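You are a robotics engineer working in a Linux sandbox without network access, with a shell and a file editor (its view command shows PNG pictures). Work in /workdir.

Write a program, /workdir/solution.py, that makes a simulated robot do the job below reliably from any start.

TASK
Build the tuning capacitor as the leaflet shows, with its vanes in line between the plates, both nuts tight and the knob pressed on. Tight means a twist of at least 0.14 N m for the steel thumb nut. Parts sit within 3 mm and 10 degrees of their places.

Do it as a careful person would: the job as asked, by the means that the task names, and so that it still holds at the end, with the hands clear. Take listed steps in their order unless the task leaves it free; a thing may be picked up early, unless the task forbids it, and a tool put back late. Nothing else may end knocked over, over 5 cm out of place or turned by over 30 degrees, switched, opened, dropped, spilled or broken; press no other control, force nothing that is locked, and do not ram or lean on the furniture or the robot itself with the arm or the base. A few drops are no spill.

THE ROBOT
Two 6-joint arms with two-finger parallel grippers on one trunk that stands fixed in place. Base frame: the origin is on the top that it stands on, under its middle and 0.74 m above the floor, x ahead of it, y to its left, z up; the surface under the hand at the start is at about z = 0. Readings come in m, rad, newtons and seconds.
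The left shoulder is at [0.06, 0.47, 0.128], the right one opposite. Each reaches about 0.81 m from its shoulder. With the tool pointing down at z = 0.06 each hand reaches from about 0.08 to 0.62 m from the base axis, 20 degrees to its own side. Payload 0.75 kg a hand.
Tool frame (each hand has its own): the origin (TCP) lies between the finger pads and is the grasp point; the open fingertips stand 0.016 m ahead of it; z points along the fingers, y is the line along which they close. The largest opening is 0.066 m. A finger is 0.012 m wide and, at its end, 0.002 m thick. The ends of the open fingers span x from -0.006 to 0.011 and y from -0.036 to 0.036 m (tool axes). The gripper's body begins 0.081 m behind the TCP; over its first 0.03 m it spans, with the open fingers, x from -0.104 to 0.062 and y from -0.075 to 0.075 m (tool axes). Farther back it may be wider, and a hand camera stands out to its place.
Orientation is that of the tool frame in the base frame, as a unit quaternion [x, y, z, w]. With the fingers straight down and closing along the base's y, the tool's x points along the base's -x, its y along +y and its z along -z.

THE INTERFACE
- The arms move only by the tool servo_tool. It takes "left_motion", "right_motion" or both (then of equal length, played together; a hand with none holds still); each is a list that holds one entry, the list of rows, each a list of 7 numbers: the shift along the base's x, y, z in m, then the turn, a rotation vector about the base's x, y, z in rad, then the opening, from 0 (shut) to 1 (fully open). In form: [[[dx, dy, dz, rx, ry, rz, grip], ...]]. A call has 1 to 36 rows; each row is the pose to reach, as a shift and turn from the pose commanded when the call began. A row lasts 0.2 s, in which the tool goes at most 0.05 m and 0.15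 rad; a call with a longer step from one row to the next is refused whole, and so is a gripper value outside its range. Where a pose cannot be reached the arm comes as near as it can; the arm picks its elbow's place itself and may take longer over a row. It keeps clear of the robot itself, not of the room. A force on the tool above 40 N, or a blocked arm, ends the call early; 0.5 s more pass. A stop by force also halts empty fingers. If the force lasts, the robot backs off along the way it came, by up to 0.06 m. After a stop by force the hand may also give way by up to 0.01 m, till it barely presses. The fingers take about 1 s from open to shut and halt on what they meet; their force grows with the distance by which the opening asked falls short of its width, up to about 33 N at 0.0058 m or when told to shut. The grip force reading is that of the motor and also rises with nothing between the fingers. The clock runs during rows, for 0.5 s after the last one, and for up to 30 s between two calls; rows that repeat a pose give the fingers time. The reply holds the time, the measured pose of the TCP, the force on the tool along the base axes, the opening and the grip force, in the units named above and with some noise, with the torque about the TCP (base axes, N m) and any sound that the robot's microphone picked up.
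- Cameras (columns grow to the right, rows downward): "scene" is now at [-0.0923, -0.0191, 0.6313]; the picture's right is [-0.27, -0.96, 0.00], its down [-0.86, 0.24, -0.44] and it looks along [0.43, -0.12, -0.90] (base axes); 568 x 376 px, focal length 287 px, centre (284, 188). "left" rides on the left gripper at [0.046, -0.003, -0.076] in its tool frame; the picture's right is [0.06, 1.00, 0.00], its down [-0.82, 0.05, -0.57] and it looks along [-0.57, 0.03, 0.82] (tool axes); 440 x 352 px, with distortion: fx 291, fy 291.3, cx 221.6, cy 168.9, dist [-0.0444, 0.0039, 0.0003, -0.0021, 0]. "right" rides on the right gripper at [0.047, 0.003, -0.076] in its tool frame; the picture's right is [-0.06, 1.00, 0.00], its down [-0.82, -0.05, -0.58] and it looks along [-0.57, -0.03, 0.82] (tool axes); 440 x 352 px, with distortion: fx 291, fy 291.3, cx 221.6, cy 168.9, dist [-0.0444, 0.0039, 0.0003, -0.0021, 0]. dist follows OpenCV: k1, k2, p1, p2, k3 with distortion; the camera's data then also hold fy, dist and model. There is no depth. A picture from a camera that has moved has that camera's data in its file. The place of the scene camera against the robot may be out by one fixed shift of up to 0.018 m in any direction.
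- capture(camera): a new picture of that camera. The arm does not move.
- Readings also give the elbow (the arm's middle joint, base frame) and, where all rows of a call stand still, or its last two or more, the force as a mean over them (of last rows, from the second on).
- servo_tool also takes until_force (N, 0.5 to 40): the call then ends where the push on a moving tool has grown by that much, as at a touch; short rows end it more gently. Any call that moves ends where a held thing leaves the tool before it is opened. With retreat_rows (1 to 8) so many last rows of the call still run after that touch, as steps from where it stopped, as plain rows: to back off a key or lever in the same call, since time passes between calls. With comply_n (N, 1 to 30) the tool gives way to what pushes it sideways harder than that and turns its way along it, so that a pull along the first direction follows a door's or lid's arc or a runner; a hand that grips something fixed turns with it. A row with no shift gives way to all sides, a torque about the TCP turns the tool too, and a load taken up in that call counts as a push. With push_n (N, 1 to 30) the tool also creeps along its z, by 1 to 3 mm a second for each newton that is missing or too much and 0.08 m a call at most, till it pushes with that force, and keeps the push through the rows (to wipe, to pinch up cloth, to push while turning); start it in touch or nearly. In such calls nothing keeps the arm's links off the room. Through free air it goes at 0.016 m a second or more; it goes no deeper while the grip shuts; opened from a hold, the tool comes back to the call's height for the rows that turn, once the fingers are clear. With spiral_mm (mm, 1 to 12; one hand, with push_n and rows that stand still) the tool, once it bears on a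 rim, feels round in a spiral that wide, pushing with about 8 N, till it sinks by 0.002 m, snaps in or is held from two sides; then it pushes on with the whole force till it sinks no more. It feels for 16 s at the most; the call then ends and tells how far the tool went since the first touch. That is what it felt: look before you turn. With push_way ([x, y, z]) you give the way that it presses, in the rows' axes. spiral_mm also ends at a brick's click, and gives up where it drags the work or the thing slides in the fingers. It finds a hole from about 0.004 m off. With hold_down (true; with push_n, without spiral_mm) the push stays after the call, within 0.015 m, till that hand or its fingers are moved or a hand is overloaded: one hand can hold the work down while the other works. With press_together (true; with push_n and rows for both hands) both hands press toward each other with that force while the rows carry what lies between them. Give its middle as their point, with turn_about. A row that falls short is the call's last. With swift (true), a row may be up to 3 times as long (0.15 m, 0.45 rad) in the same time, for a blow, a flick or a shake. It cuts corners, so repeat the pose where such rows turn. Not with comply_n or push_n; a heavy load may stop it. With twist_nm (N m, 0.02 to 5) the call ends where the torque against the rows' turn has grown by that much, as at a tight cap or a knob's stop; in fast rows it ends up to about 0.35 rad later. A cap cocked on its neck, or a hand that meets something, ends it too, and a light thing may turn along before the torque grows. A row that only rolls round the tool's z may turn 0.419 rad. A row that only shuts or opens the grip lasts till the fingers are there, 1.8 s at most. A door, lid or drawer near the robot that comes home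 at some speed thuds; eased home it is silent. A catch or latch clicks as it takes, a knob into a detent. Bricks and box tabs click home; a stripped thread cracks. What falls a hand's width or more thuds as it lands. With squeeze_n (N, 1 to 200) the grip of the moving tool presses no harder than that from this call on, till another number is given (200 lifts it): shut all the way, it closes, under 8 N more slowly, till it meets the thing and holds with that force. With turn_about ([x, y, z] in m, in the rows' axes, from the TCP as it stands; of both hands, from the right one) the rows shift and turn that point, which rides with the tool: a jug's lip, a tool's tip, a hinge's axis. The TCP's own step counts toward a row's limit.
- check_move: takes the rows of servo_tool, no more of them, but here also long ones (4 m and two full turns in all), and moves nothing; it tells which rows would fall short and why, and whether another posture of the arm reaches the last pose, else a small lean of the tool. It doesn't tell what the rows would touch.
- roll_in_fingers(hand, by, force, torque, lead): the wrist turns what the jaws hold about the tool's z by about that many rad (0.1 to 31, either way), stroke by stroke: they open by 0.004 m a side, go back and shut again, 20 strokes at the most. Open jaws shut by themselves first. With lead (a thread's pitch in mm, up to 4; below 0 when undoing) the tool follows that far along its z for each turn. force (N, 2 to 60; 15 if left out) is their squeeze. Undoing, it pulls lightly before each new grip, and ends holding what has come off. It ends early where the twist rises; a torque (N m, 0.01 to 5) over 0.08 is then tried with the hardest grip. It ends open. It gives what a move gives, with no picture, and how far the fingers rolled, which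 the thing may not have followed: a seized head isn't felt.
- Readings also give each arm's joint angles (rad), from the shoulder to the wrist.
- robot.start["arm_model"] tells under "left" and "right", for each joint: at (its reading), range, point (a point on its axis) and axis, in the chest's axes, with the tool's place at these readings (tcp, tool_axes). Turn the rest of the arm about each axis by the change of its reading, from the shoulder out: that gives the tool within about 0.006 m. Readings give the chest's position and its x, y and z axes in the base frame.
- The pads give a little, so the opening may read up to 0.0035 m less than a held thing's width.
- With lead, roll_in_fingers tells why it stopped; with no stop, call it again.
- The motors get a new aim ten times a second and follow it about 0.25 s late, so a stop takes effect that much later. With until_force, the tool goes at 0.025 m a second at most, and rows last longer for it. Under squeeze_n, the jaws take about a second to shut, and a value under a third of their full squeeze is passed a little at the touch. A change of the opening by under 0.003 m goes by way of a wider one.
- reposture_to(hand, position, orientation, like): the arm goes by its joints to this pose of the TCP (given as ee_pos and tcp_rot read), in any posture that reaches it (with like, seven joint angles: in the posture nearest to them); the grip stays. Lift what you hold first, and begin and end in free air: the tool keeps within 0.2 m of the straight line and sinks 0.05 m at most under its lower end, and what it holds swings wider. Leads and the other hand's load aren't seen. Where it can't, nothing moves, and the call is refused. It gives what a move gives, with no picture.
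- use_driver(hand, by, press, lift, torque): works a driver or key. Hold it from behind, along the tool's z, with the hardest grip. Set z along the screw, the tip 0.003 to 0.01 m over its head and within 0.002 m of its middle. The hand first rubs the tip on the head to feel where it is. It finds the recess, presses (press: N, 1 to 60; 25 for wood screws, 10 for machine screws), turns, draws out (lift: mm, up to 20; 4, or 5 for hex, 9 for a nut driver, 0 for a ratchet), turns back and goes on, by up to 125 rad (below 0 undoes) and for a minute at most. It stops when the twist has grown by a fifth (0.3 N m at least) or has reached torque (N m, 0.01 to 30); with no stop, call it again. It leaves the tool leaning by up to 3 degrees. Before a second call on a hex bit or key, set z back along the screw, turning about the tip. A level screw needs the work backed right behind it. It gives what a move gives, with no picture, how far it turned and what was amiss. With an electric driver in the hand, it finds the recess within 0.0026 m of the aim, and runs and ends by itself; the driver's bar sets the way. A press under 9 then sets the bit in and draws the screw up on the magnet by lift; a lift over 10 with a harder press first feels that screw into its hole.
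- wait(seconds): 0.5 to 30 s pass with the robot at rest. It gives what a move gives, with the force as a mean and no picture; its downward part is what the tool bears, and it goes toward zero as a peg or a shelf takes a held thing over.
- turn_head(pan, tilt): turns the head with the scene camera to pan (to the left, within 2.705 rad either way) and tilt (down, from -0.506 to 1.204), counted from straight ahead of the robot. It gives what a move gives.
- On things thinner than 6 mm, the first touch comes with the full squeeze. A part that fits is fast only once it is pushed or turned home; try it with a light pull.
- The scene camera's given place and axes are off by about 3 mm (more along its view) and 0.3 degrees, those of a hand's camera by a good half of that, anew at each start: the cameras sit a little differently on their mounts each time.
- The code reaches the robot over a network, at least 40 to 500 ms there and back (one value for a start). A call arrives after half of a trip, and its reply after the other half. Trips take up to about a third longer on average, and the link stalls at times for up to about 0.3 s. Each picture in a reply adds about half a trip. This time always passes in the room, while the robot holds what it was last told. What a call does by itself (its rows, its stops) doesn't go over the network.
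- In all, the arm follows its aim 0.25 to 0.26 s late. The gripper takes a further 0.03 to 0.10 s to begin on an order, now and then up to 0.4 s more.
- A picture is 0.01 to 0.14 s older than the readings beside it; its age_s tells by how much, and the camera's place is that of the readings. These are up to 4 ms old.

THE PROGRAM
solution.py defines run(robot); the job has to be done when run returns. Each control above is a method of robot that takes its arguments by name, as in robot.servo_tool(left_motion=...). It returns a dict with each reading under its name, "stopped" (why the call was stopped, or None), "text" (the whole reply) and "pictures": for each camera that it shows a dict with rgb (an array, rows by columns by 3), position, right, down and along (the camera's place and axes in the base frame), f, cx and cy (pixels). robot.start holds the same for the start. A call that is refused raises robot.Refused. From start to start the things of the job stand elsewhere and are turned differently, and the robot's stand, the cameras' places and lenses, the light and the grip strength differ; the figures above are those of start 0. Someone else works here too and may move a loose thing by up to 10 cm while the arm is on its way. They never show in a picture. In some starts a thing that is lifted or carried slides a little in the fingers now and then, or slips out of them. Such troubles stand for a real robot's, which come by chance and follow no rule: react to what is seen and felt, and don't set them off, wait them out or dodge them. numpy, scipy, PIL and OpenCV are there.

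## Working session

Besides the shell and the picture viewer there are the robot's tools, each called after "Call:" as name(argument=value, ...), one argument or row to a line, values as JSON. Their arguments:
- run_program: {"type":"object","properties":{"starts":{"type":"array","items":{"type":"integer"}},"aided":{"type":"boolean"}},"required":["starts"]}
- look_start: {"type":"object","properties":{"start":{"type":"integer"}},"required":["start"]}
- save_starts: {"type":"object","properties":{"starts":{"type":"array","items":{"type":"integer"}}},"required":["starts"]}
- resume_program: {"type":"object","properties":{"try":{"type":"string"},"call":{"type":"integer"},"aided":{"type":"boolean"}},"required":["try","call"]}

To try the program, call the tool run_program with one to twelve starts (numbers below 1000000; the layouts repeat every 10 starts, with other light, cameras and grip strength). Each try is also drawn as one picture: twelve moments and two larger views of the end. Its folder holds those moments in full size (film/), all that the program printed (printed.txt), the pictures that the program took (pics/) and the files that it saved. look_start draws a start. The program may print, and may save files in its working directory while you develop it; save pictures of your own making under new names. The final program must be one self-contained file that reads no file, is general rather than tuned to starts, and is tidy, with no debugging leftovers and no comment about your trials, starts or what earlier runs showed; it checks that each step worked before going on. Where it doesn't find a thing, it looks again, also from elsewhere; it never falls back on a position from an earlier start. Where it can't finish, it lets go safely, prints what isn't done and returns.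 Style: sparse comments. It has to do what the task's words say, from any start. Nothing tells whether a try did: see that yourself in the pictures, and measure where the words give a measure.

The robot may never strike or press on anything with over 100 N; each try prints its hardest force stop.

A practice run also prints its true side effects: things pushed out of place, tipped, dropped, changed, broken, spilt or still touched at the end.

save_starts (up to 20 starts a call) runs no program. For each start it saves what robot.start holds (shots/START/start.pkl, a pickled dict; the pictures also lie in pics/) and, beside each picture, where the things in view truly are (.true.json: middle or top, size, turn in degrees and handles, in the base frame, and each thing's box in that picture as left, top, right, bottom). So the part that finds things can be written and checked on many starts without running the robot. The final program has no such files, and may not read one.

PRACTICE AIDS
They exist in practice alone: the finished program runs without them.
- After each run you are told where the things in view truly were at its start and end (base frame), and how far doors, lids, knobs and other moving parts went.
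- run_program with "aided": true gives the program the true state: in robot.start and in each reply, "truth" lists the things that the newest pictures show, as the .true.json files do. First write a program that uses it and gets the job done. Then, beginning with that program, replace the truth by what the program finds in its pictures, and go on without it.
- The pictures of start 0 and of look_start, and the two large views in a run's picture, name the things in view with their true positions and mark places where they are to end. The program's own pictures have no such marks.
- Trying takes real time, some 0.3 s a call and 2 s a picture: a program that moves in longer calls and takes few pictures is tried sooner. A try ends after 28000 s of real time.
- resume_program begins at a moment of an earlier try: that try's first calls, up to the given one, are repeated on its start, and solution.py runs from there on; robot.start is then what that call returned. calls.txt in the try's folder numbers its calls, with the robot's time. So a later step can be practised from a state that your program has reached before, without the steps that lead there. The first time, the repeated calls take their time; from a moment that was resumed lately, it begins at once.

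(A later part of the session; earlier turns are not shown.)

```bash
cd /workdir && cat src/70_build.py
```

```text
# ---------------------------------------------------------------- building

class Builder(Handler):
    """Puts each part into its seat and checks it there."""
    STROKE = 2.8
    NUDGES = [(0, 0, 0), (0, 0, 0), (1, 0, 4), (-1, 0, -4), (0, 1, 8), (0, -1, -8),
              (1.5, 1.5, 13), (-1.5, -1.5, -13), (1.5, -1.5, 19), (-1.5, 1.5, -19)]

    def holding_at(self, arm, place, z):
        """The tool's pose that has the held part at this height over its place."""
        return self.foot @ shift(z=z - place[2, 3]) @ place @ inv(arm.held.T)

    def height(self, arm, seat):
        return act(inv(self.foot) @ arm.tool() @ arm.held.T, seat.holes)[:, 2].max()

    def sight_posts(self, arm, goal):
        """Goes to a place near the goal from which the held part hides little of the foot, and measures the foot."""
        model, mask = self.foot_model(), arm.held.view

        def shown(tool):
            T = arm.hand @ inv(tool) @ self.foot
            E = shown_edges(model, T)
            seen = across(mask, T, E)[2]
            return min(seen.sum(), 100) + 2 * min(30, (seen & (E[:, 2] > 0.08)).sum()) - apart(tool, goal) / 0.002

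        places = [goal] + [shift(x, y) @ goal for r in (0.03, 0.05) for x, y in ring(0, 0, r, 8)]
        places = [T for T in sorted(places, key=shown, reverse=True)[:8] if self.possible(arm, T)]
        for tool in places[:3]:
            self.travel(arm, tool)
            if self.calibration.update(self.regard(arm), model):
                return
        raise Trouble('the foot is not where it was')

    def hover(self, arm, seat):
        """Brings the held part over its rods; returns its place and the height at which to let go."""
        def way_in():
            options = self.put_poses(arm, seat, arm.held.T, self.room())
            if not options:
                raise Trouble(f'the {seat.kind.name} lies askew in the fingers')
            return options[0][1:]
        top = seat.entries[0]
        self.sight_posts(arm, self.lifted(arm, self.holding_at(arm, way_in()[0], top + 0.022)))
        place, end = way_in()
        goal = self.holding_at(arm, place, top + 0.011)
        self.go(arm, *self.way(arm, goal)[:-1], goal, speed=0.15)
        self.calibration.update(self.regard(arm), self.foot_model())
        return place, end

    def lower(self, arm, seat, place, end):
        """Lowers the held part step by step; where it catches, it is raised and tried a little aside."""
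        top, stride = seat.entries[0], 0.014 if len(seat.holes) > 1 else 0.022
        z, nudge = min(top + 0.003, self.height(arm, seat)), 0
        for _ in range(30):
            x, y, yaw = self.NUDGES[nudge]
            nudged = place @ shift(x * MM, y * MM) @ spin(yaw * DEG * (seat.kind is VANE and z < top))
            if z > top:
                arm.settle(self.holding_at(arm, nudged, z), act(arm.held.T, seat.holes), 0.5 * MM, 5)
            ahead = [entry - 0.007 if z < entry + 0.005 else entry + 0.003 for entry in seat.entries if entry < z]
            target = max([end, z - stride] + ahead)
            self.go(arm, self.holding_at(arm, nudged, target), speed=0.05, contact=True)
            self.regard(arm)
            z = self.height(arm, seat)
            if z - target < (3 if arm.push > 11 else 6.2) * MM:
                if target <= end:
                    return
                z, nudge = target, 0
                continue
            nudge += 1
            if nudge == len(self.NUDGES):
                break
            z = top + 0.003 if z > top - 0.003 else z + 0.003
            self.go(arm, self.holding_at(arm, place, z), speed=0.05, contact=True)
            self.calibration.update(self.regard(arm), self.foot_model())
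        raise Trouble(f'the {seat.kind.name} does not go down')

    def screw(self, arm, seat, place):
        """Runs the nut down its thread with a light grip and tightens it with a hard one."""
        in_tool, width = arm.held.T, self.opening(NUT)
        arm.jaws(0, squeeze_n=12)
        for _ in range(16):
            if not arm.roll(self.STROKE - arm.wrist, twist_nm=0.1):
                break
            arm.jaws(width)
            arm.held = None
            arm.roll(-self.STROKE - arm.wrist)
            found = self.find_on_rods(arm.look(), seat, place)
            z = (place if found is None else found)[2, 3]
            goal = self.foot @ pointing_down(*place[:2, 3], z + in_tool[2, 3] - MM, yaw_of(inv(self.foot) @ arm.tool() @ DOWN))
            arm.settle(goal, [(0, 0, in_tool[2, 3])], 0.7 * MM, 3)
            arm.jaws(0)
        if arm.wrist > 1.5:
            arm.jaws(width)
            arm.roll(-2)
        arm.jaws(0, squeeze_n=200)
        for _ in range(20):
            arm.roll(0.02)
            if abs(arm.twist) > 0.3:
                break

    def press(self, arm, seat, place):
        for depth in np.arange(2, 16, 3) * MM:
            self.go(arm, self.holding_at(arm, place, place[2, 3] - depth), speed=0.02, rest=2, contact=True)
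            if arm.push > 20:
                break
        self.regard(arm)
        home = arm.push > 20 and self.height(arm, seat) < place[2, 3] + 1.5 * MM
        self.go(arm, self.holding_at(arm, place, self.height(arm, seat)), speed=0.03, contact=True)
        if not home:
            raise Trouble('the knob does not go home')

    def find_on_rods(self, view, seat, place):
        """The part's pose on its rods, in the foot's axes, as this picture shows it; or None."""
        others = [(s, inv(self.foot @ place) @ T) for s, T in self.assembly() if s not in FOOT_BODY]
        self.calibration.update(view, self.foot_model().behind(seat.kind.model.at(place)))

        def trial(z, yaw=0.0):
            T = shift(z=z) @ place @ spin(yaw)
            model = seat.kind.model.behind([(s, inv(T) @ place @ own) for s, own in others])
            found = fit(view, model, inv(view.T) @ self.foot @ T, spread(0.4, 1.5, 1.0, 4 if seat.kind.period else 0.1),
                        reaches=(3, 2, 1.5))
            return found.score * found.count / (found.count + 10) - 0.002 * found.cost, z, found

        trials = [trial(z) for z in np.arange(0, seat.entries[0] - place[2, 3] + 0.002, 0.003)]
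        if seat.kind is VANE:
            trials += [trial(max(trials, key=lambda t: t[0])[1], yaw * DEG) for yaw in range(-42, 43, 6)]
        found = max(trials, key=lambda t: t[0])[2]
        return inv(self.foot) @ view.T @ found.T if found.score > 0.5 and found.count > 15 else None

    def inspect(self, arm, seat, place):
        """Looks for the part on its rods, from up to three sides."""
        middle, heading = (self.foot @ place)[:2, 3], yaw_of(arm.tool() @ DOWN)
        for back, yaw in ((0.05, heading), (0.07, heading + 0.7), (0.07, heading - 0.7), (0.06, yaw_of(self.foot))):
            goal = self.lifted(arm, pointing_down(*(middle - back * np.array([np.cos(yaw), np.sin(yaw)])), 0, yaw))
            if self.possible(arm, goal):
                self.travel(arm, goal, grip=FULL_OPEN, rest=2)
                found = self.find_on_rods(arm.look(), seat, place)
                if found is not None:
                    return found
        return None

    def regrip(self, arm, seat, found):
        """Takes hold again of a part that hangs on its rods above its seat."""
        item, room = Item(seat.kind, self.foot @ found, None), self.room()
        choice = self.plan(item, seat, [arm]) or self.plan(item, seat, self.arms)
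        if not choice:
            raise Trouble(f'the {seat.kind.name} hangs out of reach')
        arm, grip = choice
        over = shift(z=0.02) @ item.T @ grip
        self.travel(arm, over, grip=self.opening(seat.kind))
        arm.settle(over, [TIPS[:3, 3]], 1.0 * MM)
        self.go(arm, item.T @ grip, speed=0.06)
        if not self.close_on(arm, item, grip):
            raise Trouble(f'the {seat.kind.name} could not be taken hold of')
        turns = sorted(seat.turns(), key=lambda T: abs(yaw_of(inv(T) @ found)))
        return arm, turns[0], max(seat.stop, seat.T[2, 3] + MM)

    def unload(self):
        """Gets both hands empty and clear; what they hold is put back where it was taken."""
        for arm in self.arms:
            if arm.held and arm.width > arm.held.kind.width - 6 * MM:
                try:
                    self.go(arm, self.lifted(arm, arm.tool()), speed=0.08)
                    self.regard(arm)
                    self.set_down(arm, arm.held.origin @ inv(arm.held.T))
                except Trouble as trouble:
                    print(trouble)
            if arm.held or arm.tool()[2, 3] < self.CEILING:
                self.let_go(arm, max(arm.width, arm.held.kind.width if arm.held else 0) + 6 * MM)

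    def install(self, seat):
        """Takes a part to its seat, and after a mishap goes on with what is found."""
        arm, place, found = self.arms[1], seat.T, None
        for _ in range(5):
            done = False
            try:
                if found is None:
                    arm = self.pick(seat)
                    place, end = self.hover(arm, seat)
                else:
                    arm, place, end = self.regrip(arm, seat, found)
                self.lower(arm, seat, place, end)
                if seat.kind is NUT:
                    self.screw(arm, seat, place)
                if seat.kind is KNOB:
                    self.press(arm, seat, place)
                self.let_go(arm, seat.kind.width + 6 * MM)
                done = True
            except Trouble as trouble:
                print(trouble)
                self.unload()
            found = self.inspect(arm, seat, place)
            if done if found is None else found[2, 3] < place[2, 3] + 3 * MM and (done or not seat.stop):
                self.built.append(Item(seat.kind, place, None))
                return
            if found is None:
                self.survey(anywhere=True)
        raise Trouble(f'the {seat.kind.name} is not in its place')

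    def prepare(self):
        views = self.calibrate()
        self.survey()
        for arm in self.arms:
            arm.balance = self.white_balance([view for view in views if view.arm is arm])

    def build(self):
        while self.todo:
            self.install(self.todo[0])
            self.todo.pop(0)
        for arm in self.arms:
            self.park(arm)
```

```bash
cd /workdir && cat src/10_math.py src/30_arm.py
```

```text
"""Builds the tuning capacitor: shaft, plates, vanes, sleeves, end plate, nuts and knob."""
from functools import lru_cache

import cv2
import numpy as np
from scipy.spatial import ConvexHull
from scipy.spatial.transform import Rotation

MM = 1e-3
DEG = np.pi / 180


class Trouble(Exception):
    """A step could not be done."""


class Slipped(Trouble):
    """A part has left the fingers."""


def unit(v):
    return v / np.maximum(np.linalg.norm(v, axis=-1, keepdims=True), 1e-12)


def wrap(angle, period=2 * np.pi):
    return (angle + period / 2) % period - period / 2


def turn(vector):
    return cv2.Rodrigues(np.array(vector, float))[0]


def pose(R=np.eye(3), t=(0, 0, 0)):
    T = np.eye(4)
    T[:3, :3], T[:3, 3] = R, t
    return T


def shift(x=0.0, y=0.0, z=0.0):
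    return pose(t=(x, y, z))


def spin(yaw):
    return pose(turn([0, 0, yaw]))


def pitch(angle):
    return pose(turn([0, angle, 0]))


def inv(T):
    return pose(T[:3, :3].T, -T[:3, :3].T @ T[:3, 3])


def act(T, points):
    return np.asarray(points) @ T[:3, :3].T + T[:3, 3]


def exp6(x):
    return pose(turn(x[3:]), x[:3])


def log6(T):
    return np.r_[T[:3, 3], Rotation.from_matrix(T[:3, :3]).as_rotvec()]


def gap(A, B):
    """Shift and turn, in the base's axes, that lead from pose A to pose B."""
    return np.r_[B[:3, 3] - A[:3, 3], Rotation.from_matrix(B[:3, :3] @ A[:3, :3].T).as_rotvec()]


def yaw_of(T):
    return np.arctan2(T[1, 0], T[0, 0])


def tilt_of(T):
    return np.arccos(np.clip(T[2, 2], -1, 1))


def spread(xy, z, tilt, yaw):
    """Covariance of a pose in its own axes, from deviations in mm and degrees."""
    xy, tilt = np.broadcast_to(xy, 2), np.broadcast_to(tilt, 2)
    return np.diag(np.r_[xy * MM, z * MM, tilt * DEG, yaw * DEG] ** 2)


def adjoint(T):
    """Takes a small motion from a frame's own axes into those in which the frame has this pose."""
    R = T[:3, :3]
    return np.block([[R, np.cross(T[:3, 3], R.T).T], [np.zeros((3, 3)), R]])


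def apart(A, B):
    return np.linalg.norm(A[:2, 3] - B[:2, 3])


DOWN = pitch(np.pi)


def pointing_down(x, y, z, yaw=0.0, lean=0.0):
    """A tool pose whose camera looks along the yaw."""
    return shift(x, y, z) @ spin(yaw) @ pitch(-lean) @ DOWN


# ---------------------------------------------------------------- arms

JOINTS = [0, 1, 3, 4, 5, 6]
FRICTION = np.array([2.2, 16.0, 6.3, 2.5, 3.6, 2.0]) * 1e-3
GIVE = np.array([0.0, 7.1, 3.1, 0.0, 10.0, 0.0]) * 1e-3
SCATTER = np.array([1.0, 2.0, 3.0, 1.5, 2.5, 1.5]) * 1e-3
FULL_OPEN = 0.066
TIPS = shift(2 * MM, 0, 16.5 * MM)


class Chain:
    """Kinematics of one arm as its motors read it."""

    def __init__(self, model, chest):
        self.q0 = np.array(model['at'])[JOINTS]
        self.limits = np.array(model['range'])[JOINTS]
        self.points = act(chest, np.array(model['point'])[JOINTS])
        self.axes = unit(np.array(model['axis'])[JOINTS]) @ chest[:3, :3].T
        self.tip = chest @ pose(Rotation.from_matrix(np.array(model['tool_axes']).T).as_matrix(), model['tcp'])
        self.handed = np.sign(self.axes[5] @ self.tip[:3, 2])

    def links(self, q):
        R, t, axes, points = np.eye(3), np.zeros(3), [], []
        for axis, point, angle in zip(self.axes, self.points, q - self.q0):
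            axes.append(R @ axis)
            points.append(R @ point + t)
            E = turn(axis * angle)
            R, t = R @ E, t + R @ (point - E @ point)
        return pose(R, t) @ self.tip, np.array(axes), np.array(points)

    def forward(self, q):
        return self.links(q)[0]

    def command(self, q):
        """The pose to ask for so that the joints sag to these readings."""
        _, axes, points = self.links(q)
        upper, whole, fore = (np.cross(points[k] - points[j], axes[j])[2] for j, k in ((1, 2), (1, 4), (2, 4)))
        return self.forward(q - [0, 0.027 * whole + 0.028 * upper, 0.02 * fore, 0, 0, 0])

    def strain(self, q, force, torque):
        """How far the motors' aims lead their joints, for those joints whose torque tells it."""
        _, axes, points = self.links(q)
        return -GIVE * np.r_[np.cross(axes[:3], points[4] - points[:3]) @ np.add(force, [0, 0, 1.4]), axes[3:] @ torque]

    def jacobian(self, q):
        T, axes, points = self.links(q)
        return T, np.vstack([np.cross(axes, T[:3, 3] - points).T, axes.T])

    def inverse(self, goal, q):
        q = np.array(q, float)
        for _ in range(30):
            T, J = self.jacobian(q)
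            miss = gap(T, goal)
            if np.abs(miss).max() < 1e-5:
                return q
            step = np.linalg.solve(J.T @ J + 1e-6 * np.eye(6), J.T @ miss)
            q += step * min(1, 0.5 / np.abs(step).max())
        return None


class Arm:
    """One arm: its calibration, its camera, and moves that make up for the joints' friction."""

    def __init__(self, robot, side):
        self.robot, self.side = robot, side
        start = robot.start
        self.chain = Chain(start['arm_model'][side], pose(np.array(start['chest axes']).T, start['chest position']))
        self.shoulder = self.chain.points[1]
        self.take_over(start)
        self.grip = 1.0
        self.held = None
        self.balance = np.ones(3, np.float32)
        self.nominal = inv(self.chain.tip) @ View(start['pictures'][side]).T
        self.mount, self.looks = self.nominal, 0
        self.hand = inv(self.nominal)
        self.errors = np.zeros(15)

    def read(self, reply):
        q = np.array(reply[self.side + '_joint angles'])[JOINTS]
        T, J = self.chain.jacobian(q)
        miss = np.array(reply[self.side + '_ee_pos']) - T[:3, 3]
        self.q = q + np.linalg.solve(9 * J[:3].T @ J[:3] + np.eye(6), 9 * J[:3].T @ miss)
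        self.strain = self.chain.strain(self.q, reply[self.side + '_wrist_force'], reply[self.side + '_torque'])
        self.width = reply[self.side + '_grip_width']
        self.push, self.twist = reply[self.side + '_wrist_force'][2], reply[self.side + '_torque'][2]
        self.reply = reply

    def take_over(self, reply):
        """Goes on from wherever a call of the robot's own has left the arm."""
        self.read(reply)
        self.aim = self.q + self.strain

    def bend(self, q, errors):
        """Joint offsets and sag under the arm's weight."""
        lever = self.chain.jacobian(q)[1][2]
        return errors[:6] + np.array([0, errors[6], errors[7], 0, errors[8], 0]) * lever

    def camera(self, q=None, errors=None):
        q, errors = self.q if q is None else q, self.errors if errors is None else errors
        return self.chain.forward(q + self.bend(q, errors)) @ exp6(errors[9:]) @ self.mount

    def tool(self, q=None):
        return self.camera(q) @ self.hand

    def joints(self, tool, near=None):
        """Readings at which the tool truly has this pose, or None."""
        flange = tool @ inv(exp6(self.errors[9:]) @ self.mount @ self.hand)
        if near is None:
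            away = tool[:3, 3] - self.shoulder
            heading = np.arctan2(away[1], away[0]) * np.sign(self.chain.axes[0, 2])
            roll = (np.arctan2(away[1], away[0]) - yaw_of(tool @ DOWN)) * np.sign(self.chain.axes[0, 2])
            seed = [heading, 0.3, 1.6, 0, 1.3, wrap(roll)]
        q = self.chain.inverse(flange, seed if near is None else near)
        if q is None:
            return None
        q = q - self.bend(q - self.errors[:6], self.errors)
        if near is None:
            q[5] = wrap(q[5])
        low, high = self.chain.limits.T
        return q if np.all((q > low + 0.05) & (q < high - 0.05)) and q[2] > 0.35 and q[4] > 0.45 else None

    def rows(self, aims):
        origin, rows, last = self.chain.command(self.aim), [], np.zeros(3)
        for aim in aims:
            way = gap(origin, self.chain.command(aim))
            last = min(way[3:], way[3:] - 2 * np.pi * unit(way[3:]), key=lambda r: np.linalg.norm(r - last))
            rows.append([*way[:3].tolist(), *last.tolist(), float(self.grip)])
        return rows

    def play(self, rows, aim, **options):
        self.read(self.robot.servo_tool(**{self.side + '_motion': [rows]}, **options))
        self.aim = aim
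        if self.reply['stopped']:
            self.take_over(self.reply)
        return not self.reply['stopped']

    @property
    def wrist(self):
        return self.q[5] * self.chain.handed

    def roll(self, angle, step=0.4, **options):
        """Turns the tool about its z with the last joint alone."""
        axis = self.chain.command(self.aim)[:3, 2]
        angles = np.linspace(0, angle, int(abs(angle) / step) + 2)[1:]
        rows = [[0.0, 0.0, 0.0, *(axis * a).tolist(), float(self.grip)] for a in [*angles, angle, angle]]
        return self.play(rows, self.aim + [0, 0, 0, 0, 0, angle * self.chain.handed], **options)

    def follow(self, path, grip=None, rest=0, contact=False, **options):
        """Plays a path of joint readings, each aim set beyond its joint's friction."""
        self.grip = self.grip if grip is None else float(np.clip(grip / FULL_OPEN, 0, 1))
        before, last, lead, aims = self.q, self.q, np.zeros(6), []
        for q in path:
            moving = np.abs(q - last) > np.where(lead == 0, 0.5 * SCATTER, np.where((q - last) * lead > 0, 0, SCATTER))
            lead = np.where(moving, np.sign(q - last) * FRICTION, lead)
            aims = aims or [before + lead]
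            last = np.where(moving, q, last)
            aims.append(last + lead)
        aims = aims or [self.aim if contact else before]
        aims += aims[-1:] * rest
        for first in range(0, len(aims), 36):
            chunk = aims[first:first + 36]
            if not self.play(self.rows(chunk), chunk[-1], **options):
                return False
        if contact and path and self.push < 9:
            self.aim = self.aim + 0.35 * (GIVE > 0) * (self.q + self.strain - self.aim).clip(-0.01, 0.01)
        if not contact:
            sliding = (lead != 0) & ((GIVE == 0) | (self.strain * lead > 0.6 * lead ** 2))
            late = np.where(sliding, self.q - last, (GIVE > 0) * (self.q + self.strain - self.aim))
            usual = late.clip(-3 * SCATTER, 3 * SCATTER)
            trust = min(0.9, 0.3 + np.linalg.norm((last - before)[:5]))
            self.aim = self.aim + trust * usual + 0.8 * (late - usual)
        return True

    def can(self, path):
        """Whether the robot would follow this path without falling short."""
        picks = np.linspace(0, len(path) - 1, min(len(path), 30)).round().astype(int)
        rows = self.rows([path[i] for i in picks])
        return 'short' not in self.robot.check_move(**{self.side + '_motion': [rows]})['text']

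    def line(self, goal, speed=0.2, start=None):
        """Joint path along which the tool goes straight to the goal and eases in."""
        start = self.q if start is None else start
        here = self.tool(start)
        way = gap(here, goal)
        end = self.joints(goal, start if np.linalg.norm(way[3:]) < 0.5 and np.linalg.norm(way[:3]) < 0.1 else None)
        if end is None:
            raise Trouble(f'the {self.side} arm cannot reach {goal[:3, 3].round(3)}')
        rows = max(np.linalg.norm(way[:3]) / min(0.032, 0.2 * speed), np.linalg.norm(way[3:]) / 0.11,
                   np.abs(end - start).max() / 0.11)
        steps = np.r_[0.5, np.ones(int(rows)), 0.5, 0.25] if rows > 0.6 else np.array([0.7, 0.3])
        path = []
        for t in np.cumsum(steps) / steps.sum():
            guess = start + t * (end - start)
            q = self.joints(pose(self.tool(guess)[:3, :3], here[:3, 3] + t * way[:3]), guess)
            path.append(guess if q is None else q)
        return path

    def route(self, goals, speed=0.2):
        path = []
        for goal in goals:
            path += self.line(goal, speed, path[-1] if path else None)
        return path

    def move(self, *goals, speed=0.2, **options):
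        return self.follow(self.route(goals, speed), **options)

    def miss(self, goal, points):
        """The largest sideways miss among these points of the tool."""
        return np.linalg.norm((act(self.tool(), points) - act(goal, points))[:, :2], axis=1).max()

    def settle(self, goal, points, within, tries=5):
        for _ in range(tries):
            if self.miss(goal, points) < within and abs(self.tool()[2, 3] - goal[2, 3]) < 1.5 * MM:
                break
            self.move(goal, speed=0.06)

    def jaws(self, width, **options):
        self.follow([], grip=width, contact=True, **options)

    def look(self):
        view = View(self.robot.capture(camera=self.side)['pictures'][self.side])
        view.arm, view.width, view.balance = self, self.width, self.balance
        self.looks += 1
        change = log6(inv(self.nominal) @ inv(self.chain.forward(self.q)) @ view.T)
        if np.abs(change).max() < 4e-3:
            self.nominal = self.nominal @ exp6(change / self.looks)
        q = self.chain.inverse(view.T @ inv(self.nominal), self.q)
        view.q = self.q = self.q if q is None else q
        view.T = self.camera(view.q)
        for hull in Fingers(self.width).hulls():
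            view.hide(act(self.hand, hull), 3)
        return view

    def find_fingers(self, view):
        view.free[:] = 1
        view.maps = None
        found = search(view, Fingers(view.width), inv(self.nominal), spread(2, 2.5, 0.15, 0.15), 16)
        for hull in Fingers(view.width).hulls():
            view.hide(act(found.T, hull), 3)
        if found.score > 0.5:
            self.hand, self.mount = found.T, inv(found.T)
        return found.score > 0.5


def hand_hulls(width):
    """Convex pieces of the hand, in the tool's axes."""
    def slab(x0, x1, y0, y1, z):
        return [(x, y, z) for x in (x0, x1) for y in (y0, y1)]
    h = width / 2 / MM
    finger = np.array(slab(-3.5, 8, h, h + 2.2, 16.5) + slab(-28, 24, h + 5, h + 27, -42)
                      + slab(-30, 28, h + 6, h + 29, -58) + slab(-23, 20, h + 6, h + 29, -80))
    boxes = [(-28, 24, 78, -77, -110), (20, 62, 9, -73, -96), (-40, 30, 36, -86, -200), (-116, -40, 33, -95, -150)]
    pieces = [finger, finger * [1, -1, 1]] + [slab(a, b, -y, y, z0) + slab(a, b, -y, y, z1) for a, b, y, z0, z1 in boxes]
    return [np.array(p) * MM for p in pieces]


@lru_cache(maxsize=None)
def hand_shape(millimetres):
    hulls = hand_hulls(millimetres * MM)
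    return np.vstack(hulls), [np.unique(ConvexHull(h).equations.round(6), axis=0) for h in hulls]


class Room:
    """Known obstacles, as solids with their poses."""

    def __init__(self, solids):
        self.solids = [(s, inv(T)) for s, T in solids]
        self.cloud = np.vstack([act(T, s.cloud) for s, T in solids])
        self.known = {}

    def clearance(self, tool, width):
        corners, pieces = hand_shape(round(width / MM))
        corners = act(tool, corners)
        low = corners[corners[:, 2] < 0.15]
        least = min(0.03, corners[:, 2].min())
        for s, back in self.solids if len(low) else ():
            least = min(least, (act(back, low) @ s.normals.T - s.offsets).max(1).min())
        cloud = act(inv(tool), self.cloud[self.cloud[:, 2] > corners[:, 2].min() - 0.03])
        cloud = cloud[np.linalg.norm(cloud[:, :2], axis=1) < 0.2]
        for planes in pieces if len(cloud) else ():
            least = min(least, (cloud @ planes[:, :3].T + planes[:, 3]).max(1).min())
        return least
```

```bash
cd /workdir && cat src/40_parts.py src/50_world.py
```

```text
# ---------------------------------------------------------------- the parts (sizes in mm, z from the underside)

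class Kind:
    """A sort of part: its shape, the turn after which it looks alike, and where the fingers take it."""

    def __init__(self, name, solids, period=0.0, width=0, tips=0, grips=None, raised=(0,), extra=(), tint=None):
        self.name, self.period, self.width, self.tint = name, period, width * MM, tint
        self.upright = self
        self.model = Model(solids)
        self.standing = Model(list(solids) + list(extra))
        corners = self.standing.corners()
        self.radius, self.height = np.linalg.norm(corners[:, :2], axis=1).max(), corners[:, 2].max()
        self.raised = [z * MM for z in raised]
        grips = grips or [(0, 0, yaw, 0) for yaw in np.arange(24) * 15]
        self.grips = [pointing_down(x * MM, y * MM, tips * MM, yaw * DEG, lean * DEG) @ inv(TIPS)
                      for x, y, yaw, lean in grips]

    def yaws(self, step):
        count = int(self.period * self.radius / step) + 1
        return np.arange(count) * self.period / count


def mirrored(half):
    return [(x, -y) for x, y in half] + half[::-1]


BRASS, WOOD = (33, 58, 0.47, 1.0), (26, 36, 0.3, 0.56)
POSTS = [(11, 56), (11, -56)]
BUSH = (-17, 0)
POST_TOP = 115 * MM
FOOT_BODY = [Solid(box(55, 85), 0, 14, use='tc', step=4), Solid((*BUSH, 11.8), 14, 27.8, [(*BUSH, 4.4)], step=2)]
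FOOT_BODY += [Solid((*p, 8.4), 14, 27.9, step=2) for p in POSTS]
RODS = [Solid((*p, 2.85), 28, 113.6, use='s', step=3) for p in POSTS]
RODS += [Solid((*p, 2.0), 113.6, 114.6, use='t') for p in POSTS]
FOOT = Kind('foot', FOOT_BODY, 2 * np.pi, extra=RODS)
BOARD = Kind('board', [Solid(box(160, 290), 0, 9, use='tc', step=12)], np.pi)

HOLDER = Solid((0, 0, 11.9), 0, 21.2, use='cs')
SHAFT = Kind('shaft', [Solid((0, 0, 8.9), 21.5, 30.5, use='tcs', step=2), Solid(box(3.95, 3.95), 30.5, 76, use='s'),
                       Solid((0, 0, 3.75), 76, 116.2, use='s'), Solid((0, 0, 2.7), 116.2, 118, use='t'),
                       Solid((0, 0, 3.8), 0, 21.5, use='s')],
             np.pi / 2, 8, 60, [(0, 0, yaw, 0) for yaw in (0, 90, 180, 270)],
             extra=[HOLDER], tint=WOOD)
PLATE = Kind('plate', [Solid(mirrored([(-15, 66), (10, 66), (28, 42)]), 0, 2, [(0, 56, 3.3), (0, -56, 3.3)], 'tch', 3)],
             2 * np.pi, 43, -3, [(6.5, 36, -90, 5), (6.5, -36, 90, 5), (6.5, 36, 90, 0), (6.5, -36, -90, 0)], (10, 0))
END_PLATE = Kind('end plate', [Solid(mirrored([(-39, 12), (-8, 68), (19, 68)]), 0, 6,
                                     [(0, 56, 4.1), (0, -56, 4.1), (-28, 0, 4.1)], 'tch', 3)],
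                 2 * np.pi, 58, -2, [(-10, 0, 90, 0), (-10, 0, -90, 0)], (10, 0))
VANE = Kind('vane', [Solid([(45.8 * np.sin(a), -45.8 * np.cos(a)) for a in np.linspace(0, np.pi, 25)], 0, 2, (), 'tc', 4),
                     Solid((0, 0, 9.8), 2, 16, [box(4.4, 4.4)], 'tcsh', 2)], 2 * np.pi, 20, 5)
SLEEVE = Kind('sleeve', [Solid((0, 0, 6.85), 0, 13.9, [(0, 0, 3.7)], step=1.6)], 0, 14, 4, tint=BRASS)
NUT = Kind('nut', [Solid((0, 0, 10.6), 0, 14, [(0, 0, 3.6)], 'tcsh', 2)], 0, 22, 4)
NUT.grips = [grip @ shift(TIPS[0, 3]) for grip in NUT.grips]
KNOB = Kind('knob', [Solid((0, 0, 17.7), 0, 19.8, use='tsb', step=3), Solid((0, 0, 9.9), 22.5, 22.6, use='tc', step=2)],
            0, 36, 5)


def on_its_side(kind):
    solid = kind.model.solids[0][0]
    radius = solid.shape[2]
    lying = Kind('lying ' + kind.name, [(solid, shift(z=radius) @ pitch(np.pi / 2) @ shift(z=-solid.z1 / 2))],
                 np.pi, kind.width / MM, tint=kind.tint)
    lying.grips = [pointing_down(0, 0, radius, yaw, lean * DEG) @ shift(z=2.5 * MM) @ inv(TIPS)
                   for lean in (0, 45, 32, -22, -35) for yaw in (0, np.pi)]
    lying.upright = kind
    return lying


LYING = {kind: on_its_side(kind) for kind in (SLEEVE, NUT)}


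class Seat:
    """A part's place in the foot's axes.

    entries are the heights at which its holes meet a rod; below stop it goes only by being turned or pressed.
    """

    def __init__(self, kind, xy, z, entries, holes=((0, 0),), stop=0):
        self.kind, self.entries, self.stop = kind, [entry * MM for entry in entries], stop * MM
        self.T = shift(xy[0] * MM, xy[1] * MM, z * MM)
        self.holes = np.array([(x, y, 0) for x, y in holes]) * MM

    def turns(self):
        period = self.kind.period or 15 * DEG
        return [self.T @ spin(yaw) for yaw in np.arange(0, 2 * np.pi - 0.01, period)]


def seats():
    """The leaflet's steps in their order."""
    pair = [(0, 56), (0, -56)]
    steps = [Seat(SHAFT, BUSH, 6.5, [28])]
    for level in range(4):
        z = 29.2 + 16 * level
        steps.append(Seat(PLATE, (11, 0), z, [115], pair))
        if level < 3:
            steps.append(Seat(VANE, BUSH, z + 8, [124.5, 82.5]))
        steps += [Seat(SLEEVE, post, z + 1.7, [115]) for post in POSTS]
    steps.append(Seat(END_PLATE, (11, 0), 93.2, [124.5, 115], pair + [(-28, 0)]))
    return steps + [Seat(NUT, post, 99.2, [115], stop=105) for post in POSTS] + [Seat(KNOB, BUSH, 107, [124.5], stop=109)]


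# ---------------------------------------------------------------- calibration

class Calibration:
    """A Kalman filter over both arms' errors and the foot's pose, fed by pictures of the foot."""
    ARM = np.r_[0.015, 0.012, 0.012, 0.04, 0.035, 0.035, 0.015, 0.015, 0.1, [0.8 * MM] * 3, [0.003] * 3]
    LOCAL = spread(0.1, 0.12, 0.04, 0.03)

    def __init__(self, arms, foot):
        self.arms, self.foot = arms, foot
        self.restart()

    def block(self, arm):
        first = 15 * self.arms.index(arm)
        return slice(first, first + 15)

    def restart(self):
        self.P = np.diag(np.r_[self.ARM, self.ARM, np.zeros(6)] ** 2)
        self.P[30:, 30:] = spread(12, 0.3, 0.03, 2)

    def predict(self, view, T):
        """A thing's pose in a hand camera's axes, and how the arm's errors change it."""
        arm = view.arm
        seen = inv(arm.camera(view.q)) @ T
        slope = [log6(inv(seen) @ inv(arm.camera(view.q, arm.errors + d)) @ T) / 1e-5 for d in 1e-5 * np.eye(15)]
        return seen, np.stack(slope, 1)

    def loosen(self, xy, yaw):
        self.P[30:, 30:] += spread(xy, 0, 0, yaw)

    def update(self, view, model, rough=False):
        prior, slope = self.predict(view, self.foot)
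        J = np.zeros((6, 36))
        J[:, self.block(view.arm)], J[:, 30:] = slope, np.eye(6)
        S = J @ self.P @ J.T + self.LOCAL
        trials = [inv(prior) @ search(view, FOOT.model, prior, S, 45).T] if rough else [np.eye(4)]
        found = search(view, model, prior, S, 6, trials)
        good = found.score > 0.45 and found.count > 30 and found.cost < 60
        if good:
            gain = self.P @ J.T @ np.linalg.inv(S)
            step = gain @ log6(inv(prior) @ found.T)
            self.P -= gain @ (S - found.cov) @ gain.T
            for arm in self.arms:
                arm.errors = arm.errors + step[self.block(arm)]
            self.foot = self.foot @ exp6(step[30:])
            block = self.block(view.arm)
            self.P[block, block] += np.diag((0.003 * self.ARM) ** 2)
        view.T = view.arm.camera(view.q)
        return good


# ---------------------------------------------------------------- what lies on the bench

class Item:
    """A part with its pose and that pose's covariance."""

    def __init__(self, kind, T, cov, score=0.0):
        self.kind, self.T, self.cov, self.score = kind, T, cov, score

    def solids(self):
        return self.kind.model.at(self.T)

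    def covers(self, point, margin):
        local = act(inv(self.T), [*point[:2], self.T[2, 3]])[:2]
        hull = cv2.convexHull(np.float32(self.kind.standing.corners()[:, :2]))
        return cv2.pointPolygonTest(hull, (float(local[0]), float(local[1])), True) > -margin


class Bench:
    """Finds the foot, the board and the loose parts, and keeps track of what has been built."""
    CEILING = 0.152
    MARGIN = 0.13
    KINDS = [PLATE, END_PLATE, VANE, KNOB, SHAFT, SLEEVE, NUT]

    def __init__(self, robot):
        self.robot = robot
        self.arms = [Arm(robot, 'left'), Arm(robot, 'right')]
        self.items, self.built, self.fixtures = [], [], []
        self.board = self.calibration = self.plan_view = None
        self.todo = seats()

    @property
    def foot(self):
        return self.calibration.foot

    def assembly(self):
        return FOOT.standing.at(self.foot) + [s for item in self.built for s in item.kind.model.at(self.foot @ item.T)]

    def room(self, without=None):
        loose = [s for item in self.items if item is not without for s in item.solids()]
        return Room(BOARD.model.at(self.board) + self.assembly() + self.fixtures + loose)

    def beyond_board(self, points):
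        local = (np.atleast_2d(points)[:, :2] - self.board[:2, 3]) @ self.board[:2, :2]
        return (np.abs(local) - BOARD.model.corners()[:, :2].max(0)).max(1)

    def grounds(self, point, margin=0.0):
        """The heights of what may be under this point."""
        out = self.beyond_board(point)[0]
        return [z for z, possible in ((BOARD.height, out < margin), (0.0, out >= -margin)) if possible]

    # moves

    def lifted(self, arm, tool):
        points = hand_shape(66)[0]
        if arm.held:
            points = np.vstack([points, act(arm.held.T, arm.held.kind.model.corners())])
        return shift(z=max(0.0, self.CEILING - act(tool, points)[:, 2].min())) @ tool

    def way(self, arm, goal):
        stops = [self.lifted(arm, arm.tool()), self.lifted(arm, goal), goal]
        return [T for T, before in zip(stops, [arm.tool()] + stops)
                if T is goal or np.abs(gap(before, T)).max() > 3 * MM]

    def travel(self, arm, goal, **options):
        """Goes to a pose over the top of everything, with the other arm out of the way."""
        for other in self.arms:
            if other is not arm:
                self.park(other)
        self.go(arm, *self.way(arm, goal), **options)

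    def go(self, arm, *goals, **options):
        arrived = arm.move(*goals, **options)
        if arm.held and arm.width < arm.held.kind.width - 6 * MM:
            raise Slipped(f'the {arm.held.kind.name} slipped out of the fingers')
        if not arrived:
            raise Trouble(f'the {arm.side} arm was stopped: {arm.reply["stopped"]}')

    def possible(self, arm, goal):
        try:
            return arm.can(arm.route(self.way(arm, goal)))
        except Trouble:
            return False

    def park(self, arm):
        side = np.sign(arm.shoulder[1])
        goal = pointing_down(arm.shoulder[0] + 0.17, arm.shoulder[1] - 0.09 * side, 0.25, -0.5 * side)
        if np.linalg.norm(gap(arm.tool(), goal)[:3]) > 0.03:
            self.go(arm, *self.way(arm, goal))

    # the first look

    def overview(self):
        for arm in self.arms:
            self.park(arm)
        return View(self.robot.capture(camera='scene')['pictures']['scene'])

    def find_foot(self):
        for pan, tilt in ((-0.15, 1.15), (0.35, 1.0), (-0.6, 1.0)):
            self.robot.turn_head(pan=pan, tilt=tilt)
            view = self.overview()
            rows = np.vstack([scan(view, FOOT, BOARD.height, (x, y), 0.25, 3 * MM)
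                              for x in (0.15, 0.4) for y in (-0.25, 0, 0.25)])
            for _, x, y, yaw in rows[np.argsort(-rows[:, 0])[:3]]:
                prior = inv(view.T) @ shift(x, y, BOARD.height) @ spin(yaw)
                found = fit(view, FOOT.standing, prior, spread(5, 10, 0.3, 3), reaches=(3, 2, 1.5, 1.5))
                if found.score > 0.7:
                    T = view.T @ found.T
                    return shift(T[0, 3], T[1, 3], BOARD.height) @ spin(yaw_of(T))
        raise Trouble('the foot is nowhere to be seen')

    def calibrate(self):
        for arm in self.arms:
            self.park(arm)
            for turn_by in (0.0, 0.6, -0.6):
                if turn_by or arm.width < 0.06:
                    self.go(arm, arm.tool() @ spin(turn_by), grip=FULL_OPEN, rest=4)
                if arm.find_fingers(arm.look()):
                    break
        self.calibration = Calibration(self.arms, self.find_foot())
        views = []
        for arm in self.arms:
            toward = self.foot[:2, 3] - arm.shoulder[:2]
            heading, side = np.arctan2(toward[1], toward[0]), np.sign(arm.shoulder[1])
            for yaw, back, z, lean in ((0.3, 0.09, 0.2, 0), (1.3, 0.07, 0.17, 0), (-1.3, 0.08, 0.17, 0),
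                                       (-0.2, 0.15, 0.175, 0.35), (0, 0.045, 0.165, 0)):
                yaw = heading + side * yaw
                goal = pointing_down(*(self.foot[:2, 3] - back * np.array([np.cos(yaw), np.sin(yaw)])), z, yaw, lean)
                while arm.joints(goal) is None or arm.joints(goal)[2] < 0.7:
                    goal[:2, 3] -= 0.02 * toward
                self.travel(arm, goal)
                views.append(arm.look())
                self.calibration.update(views[-1], FOOT.standing, rough=True)
        self.calibration.restart()
        good = [view.arm for view in views if self.calibration.update(view, FOOT.standing)]
        if any(good.count(arm) < 3 for arm in self.arms):
            raise Trouble('the hand cameras do not show the foot well enough')
        return views

    def foot_model(self):
        return FOOT.standing.behind([s for item in self.built for s in item.kind.model.at(item.T)])

    def scene(self):
        """A picture of the scene camera, its place corrected by where it shows the foot."""
        view = self.overview()
        found = search(view, self.foot_model(), inv(view.T) @ self.foot, spread(12, 10, 0.15, 0.7), 14)
        if found.score > 0.5:
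            view.T = self.foot @ inv(found.T)
        if self.board is None:
            self.find_board(view)
        view.balance = self.white_balance([view])
        return view

    def find_board(self, view):
        prior = inv(view.T) @ self.foot @ shift(z=-BOARD.height)
        found = search(view, BOARD.model, prior, spread(40, 0.5, 0.1, 3), 30, [spin(a * DEG) for a in (0, -4, 4, 90)])
        if found.score < 0.6:
            raise Trouble('the board under the foot is not to be seen')
        T = view.T @ found.T
        self.board = shift(T[0, 3], T[1, 3]) @ spin(yaw_of(T))

    def white_balance(self, views):
        """Colour gains that make the board grey."""
        grid = np.stack(np.meshgrid(*[np.linspace(-0.95, 0.95, 40)] * 2, [1.0]), -1).reshape(-1, 3)
        points = act(self.board, grid * BOARD.model.corners().max(0))
        points = points[np.linalg.norm(points[:, :2] - self.foot[:2, 3], axis=1) > 0.11]
        colours = np.vstack([view.sample(uv[None])[0][view.sees(uv)] for view in views for uv in [view.project(points)]])
        shares = np.median(colours / colours.mean(1, keepdims=True).clip(1), 0)
        return np.float32(1 / shares)

    # loose parts

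    def taken(self, point, others):
        if any(np.linalg.norm(T[:2, 3] - point) < 0.016 for _, T in self.fixtures):
            return True
        return Item(FOOT, self.foot, None).covers(point, 0) or any(item.covers(point, 2 * MM) for item in others)

    def spot(self, view, kind, centre, radius, anywhere=False):
        """Parts of one kind that a picture shows within a circle, the likeliest first."""
        far = view.T[2, 3] > 0.45
        step = (2.5 if kind.radius > 0.03 else 1.5) * MM * (1 if far else 0.65)
        if kind.tint:
            places = blobs(view, kind.tint, 0.018, *((200, 900) if kind is SHAFT else (20, 500)))
            if kind is SHAFT:
                places = places + 9 * MM * unit((places - view.T[:3, 3]) * [1, 1, 0])
            tiles = [(p[:2], 0.024) for p in places if np.linalg.norm(p[:2] - centre) < radius]
        else:
            count = int(2 * radius / 0.15) + 1
            size = 2 * radius / count
            offsets = (np.arange(count) + 0.5) * size - radius
            tiles = [(centre + (x, y), size) for x in offsets for y in offsets]
        found = []
        for place, size in tiles:
            rim = np.c_[ring(*place, size / 3, 8), np.full(8, 0.015)]
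            if self.beyond_board(rim).min() > self.MARGIN or not view.sees(view.project(rim)).any():
                continue
            if far and kind.tint:
                found.append(self.guess(view, kind, place))
                continue
            for form in [kind] + ([LYING[kind]] if kind in LYING and not far else []):
                for ground in self.grounds(place, size / 2):
                    for raised in kind.raised if anywhere or not far else kind.raised[:1]:
                        for merit, x, y, yaw in scan(view, form, ground + raised, place, size, step):
                            if merit > 0.28 and ground in self.grounds(np.array([x, y]), 6 * MM):
                                found += [self.judge(view, form, shift(x, y, ground + raised) @ spin(yaw + other), far)
                                          for other in ([0] if form is kind else np.arange(4) * np.pi / 2)]
        kept = []
        for item in sorted(found, key=lambda item: -item.score):
            if item.score > (0.85 if far else 0.5) and self.beyond_board(item.T[:2, 3])[0] < self.MARGIN:
                if not any(apart(item.T, other.T) < 0.65 * kind.width + 3 * MM for other in kept):
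                    kept.append(item)
        return kept

    def guess(self, view, kind, place):
        """A part of which only a patch of colour shows."""
        z = self.grounds(place)[0]
        if kind is not SHAFT:
            place = view.on_level(view.project(np.r_[place, 0.018]), z + kind.height / 2)[0]
        return Item(kind, shift(place[0], place[1], z), spread(4, 1, 0.2, 0.1), 0.9)

    def judge(self, view, kind, T, far):
        cov = spread(3, 1.2, 1.0 if kind is SHAFT else 0.25, 8 if kind.period else 0.1)
        model = kind.standing.behind([(s, inv(T) @ own) for s, own in self.fixtures])
        found = fit(view, model, inv(view.T) @ T, cov, reaches=(2, 1.5, 1.5) if far else (3, 2, 1.5, 1.5))
        shown = found.count / max(1, len(shown_edges(model, found.T)))
        return Item(kind, view.T @ found.T, found.cov, found.score * min(1, shown / 0.6))

    def survey(self, anywhere=False):
        view = self.plan_view = self.scene()
        view.hide_solids(self.assembly(), 2)
        self.items = []
        for kind in [kind for kind in self.KINDS if any(seat.kind is kind for seat in self.todo)]:
            for item in self.spot(view, kind, self.board[:2, 3], 0.4, anywhere):
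                if not self.taken(item.T[:2, 3], self.items):
                    self.items.append(item)

    def comb(self, kind, around):
        """Looks for a part with the hand cameras, place by place."""
        grid = [self.board[:2, 3] + (x, y) for x in np.linspace(-0.18, 0.18, 4) for y in np.linspace(-0.36, 0.36, 7)]
        for place in sorted(grid + [around], key=lambda place: np.linalg.norm(place - around)):
            for arm in sorted(self.arms, key=lambda arm: np.linalg.norm(place - arm.shoulder[:2])):
                toward = unit(place - arm.shoulder[:2])
                goal = pointing_down(*(place - 0.08 * toward), 0.19, np.arctan2(toward[1], toward[0]))
                if self.possible(arm, goal):
                    self.travel(arm, goal, grip=FULL_OPEN)
                    found = self.sighted(arm.look(), kind, place, 0.1)
                    if found:
                        self.items += found
                        return
                    break

    def sighted(self, view, kind, centre, radius):
        view.hide_solids(self.assembly(), 2)
        others = [item for item in self.items if item.kind.upright is not kind]
        return [item for item in self.spot(view, kind, centre, radius) if not self.taken(item.T[:2, 3], others)]

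    def bare_places(self, item):
        """Places on the board where a part can be set down, the barest and nearest first."""
        view, reach = self.plan_view, item.kind.radius + 0.018
        edges = np.max(view.edge_maps(), 0)
        patch = np.vstack([ring(0, 0, r, 16) for r in np.linspace(0.003, reach, 8)])
        others = [other for other in self.items if other is not item] + [Item(FOOT, self.foot, None)]
        places = []
        for x in np.arange(-0.12, 0.121, 0.015):
            for y in np.arange(-0.25, 0.251, 0.015):
                place = act(self.board, [x, y, BOARD.height])
                uv = view.project(np.c_[patch, np.zeros(len(patch))] + place)
                if self.beyond_board(place)[0] < -reach and view.sees(uv).all():
                    if not any(other.covers(place, reach) for other in others):
                        u, v = np.rint(uv).astype(int).T + 80
                        busy = np.mean(edges[v, u] > 0.3)
                        places.append((10 * busy + np.linalg.norm(place - item.T[:3, 3]), place))
        return [place for _, place in sorted(places, key=lambda row: row[0])]
```

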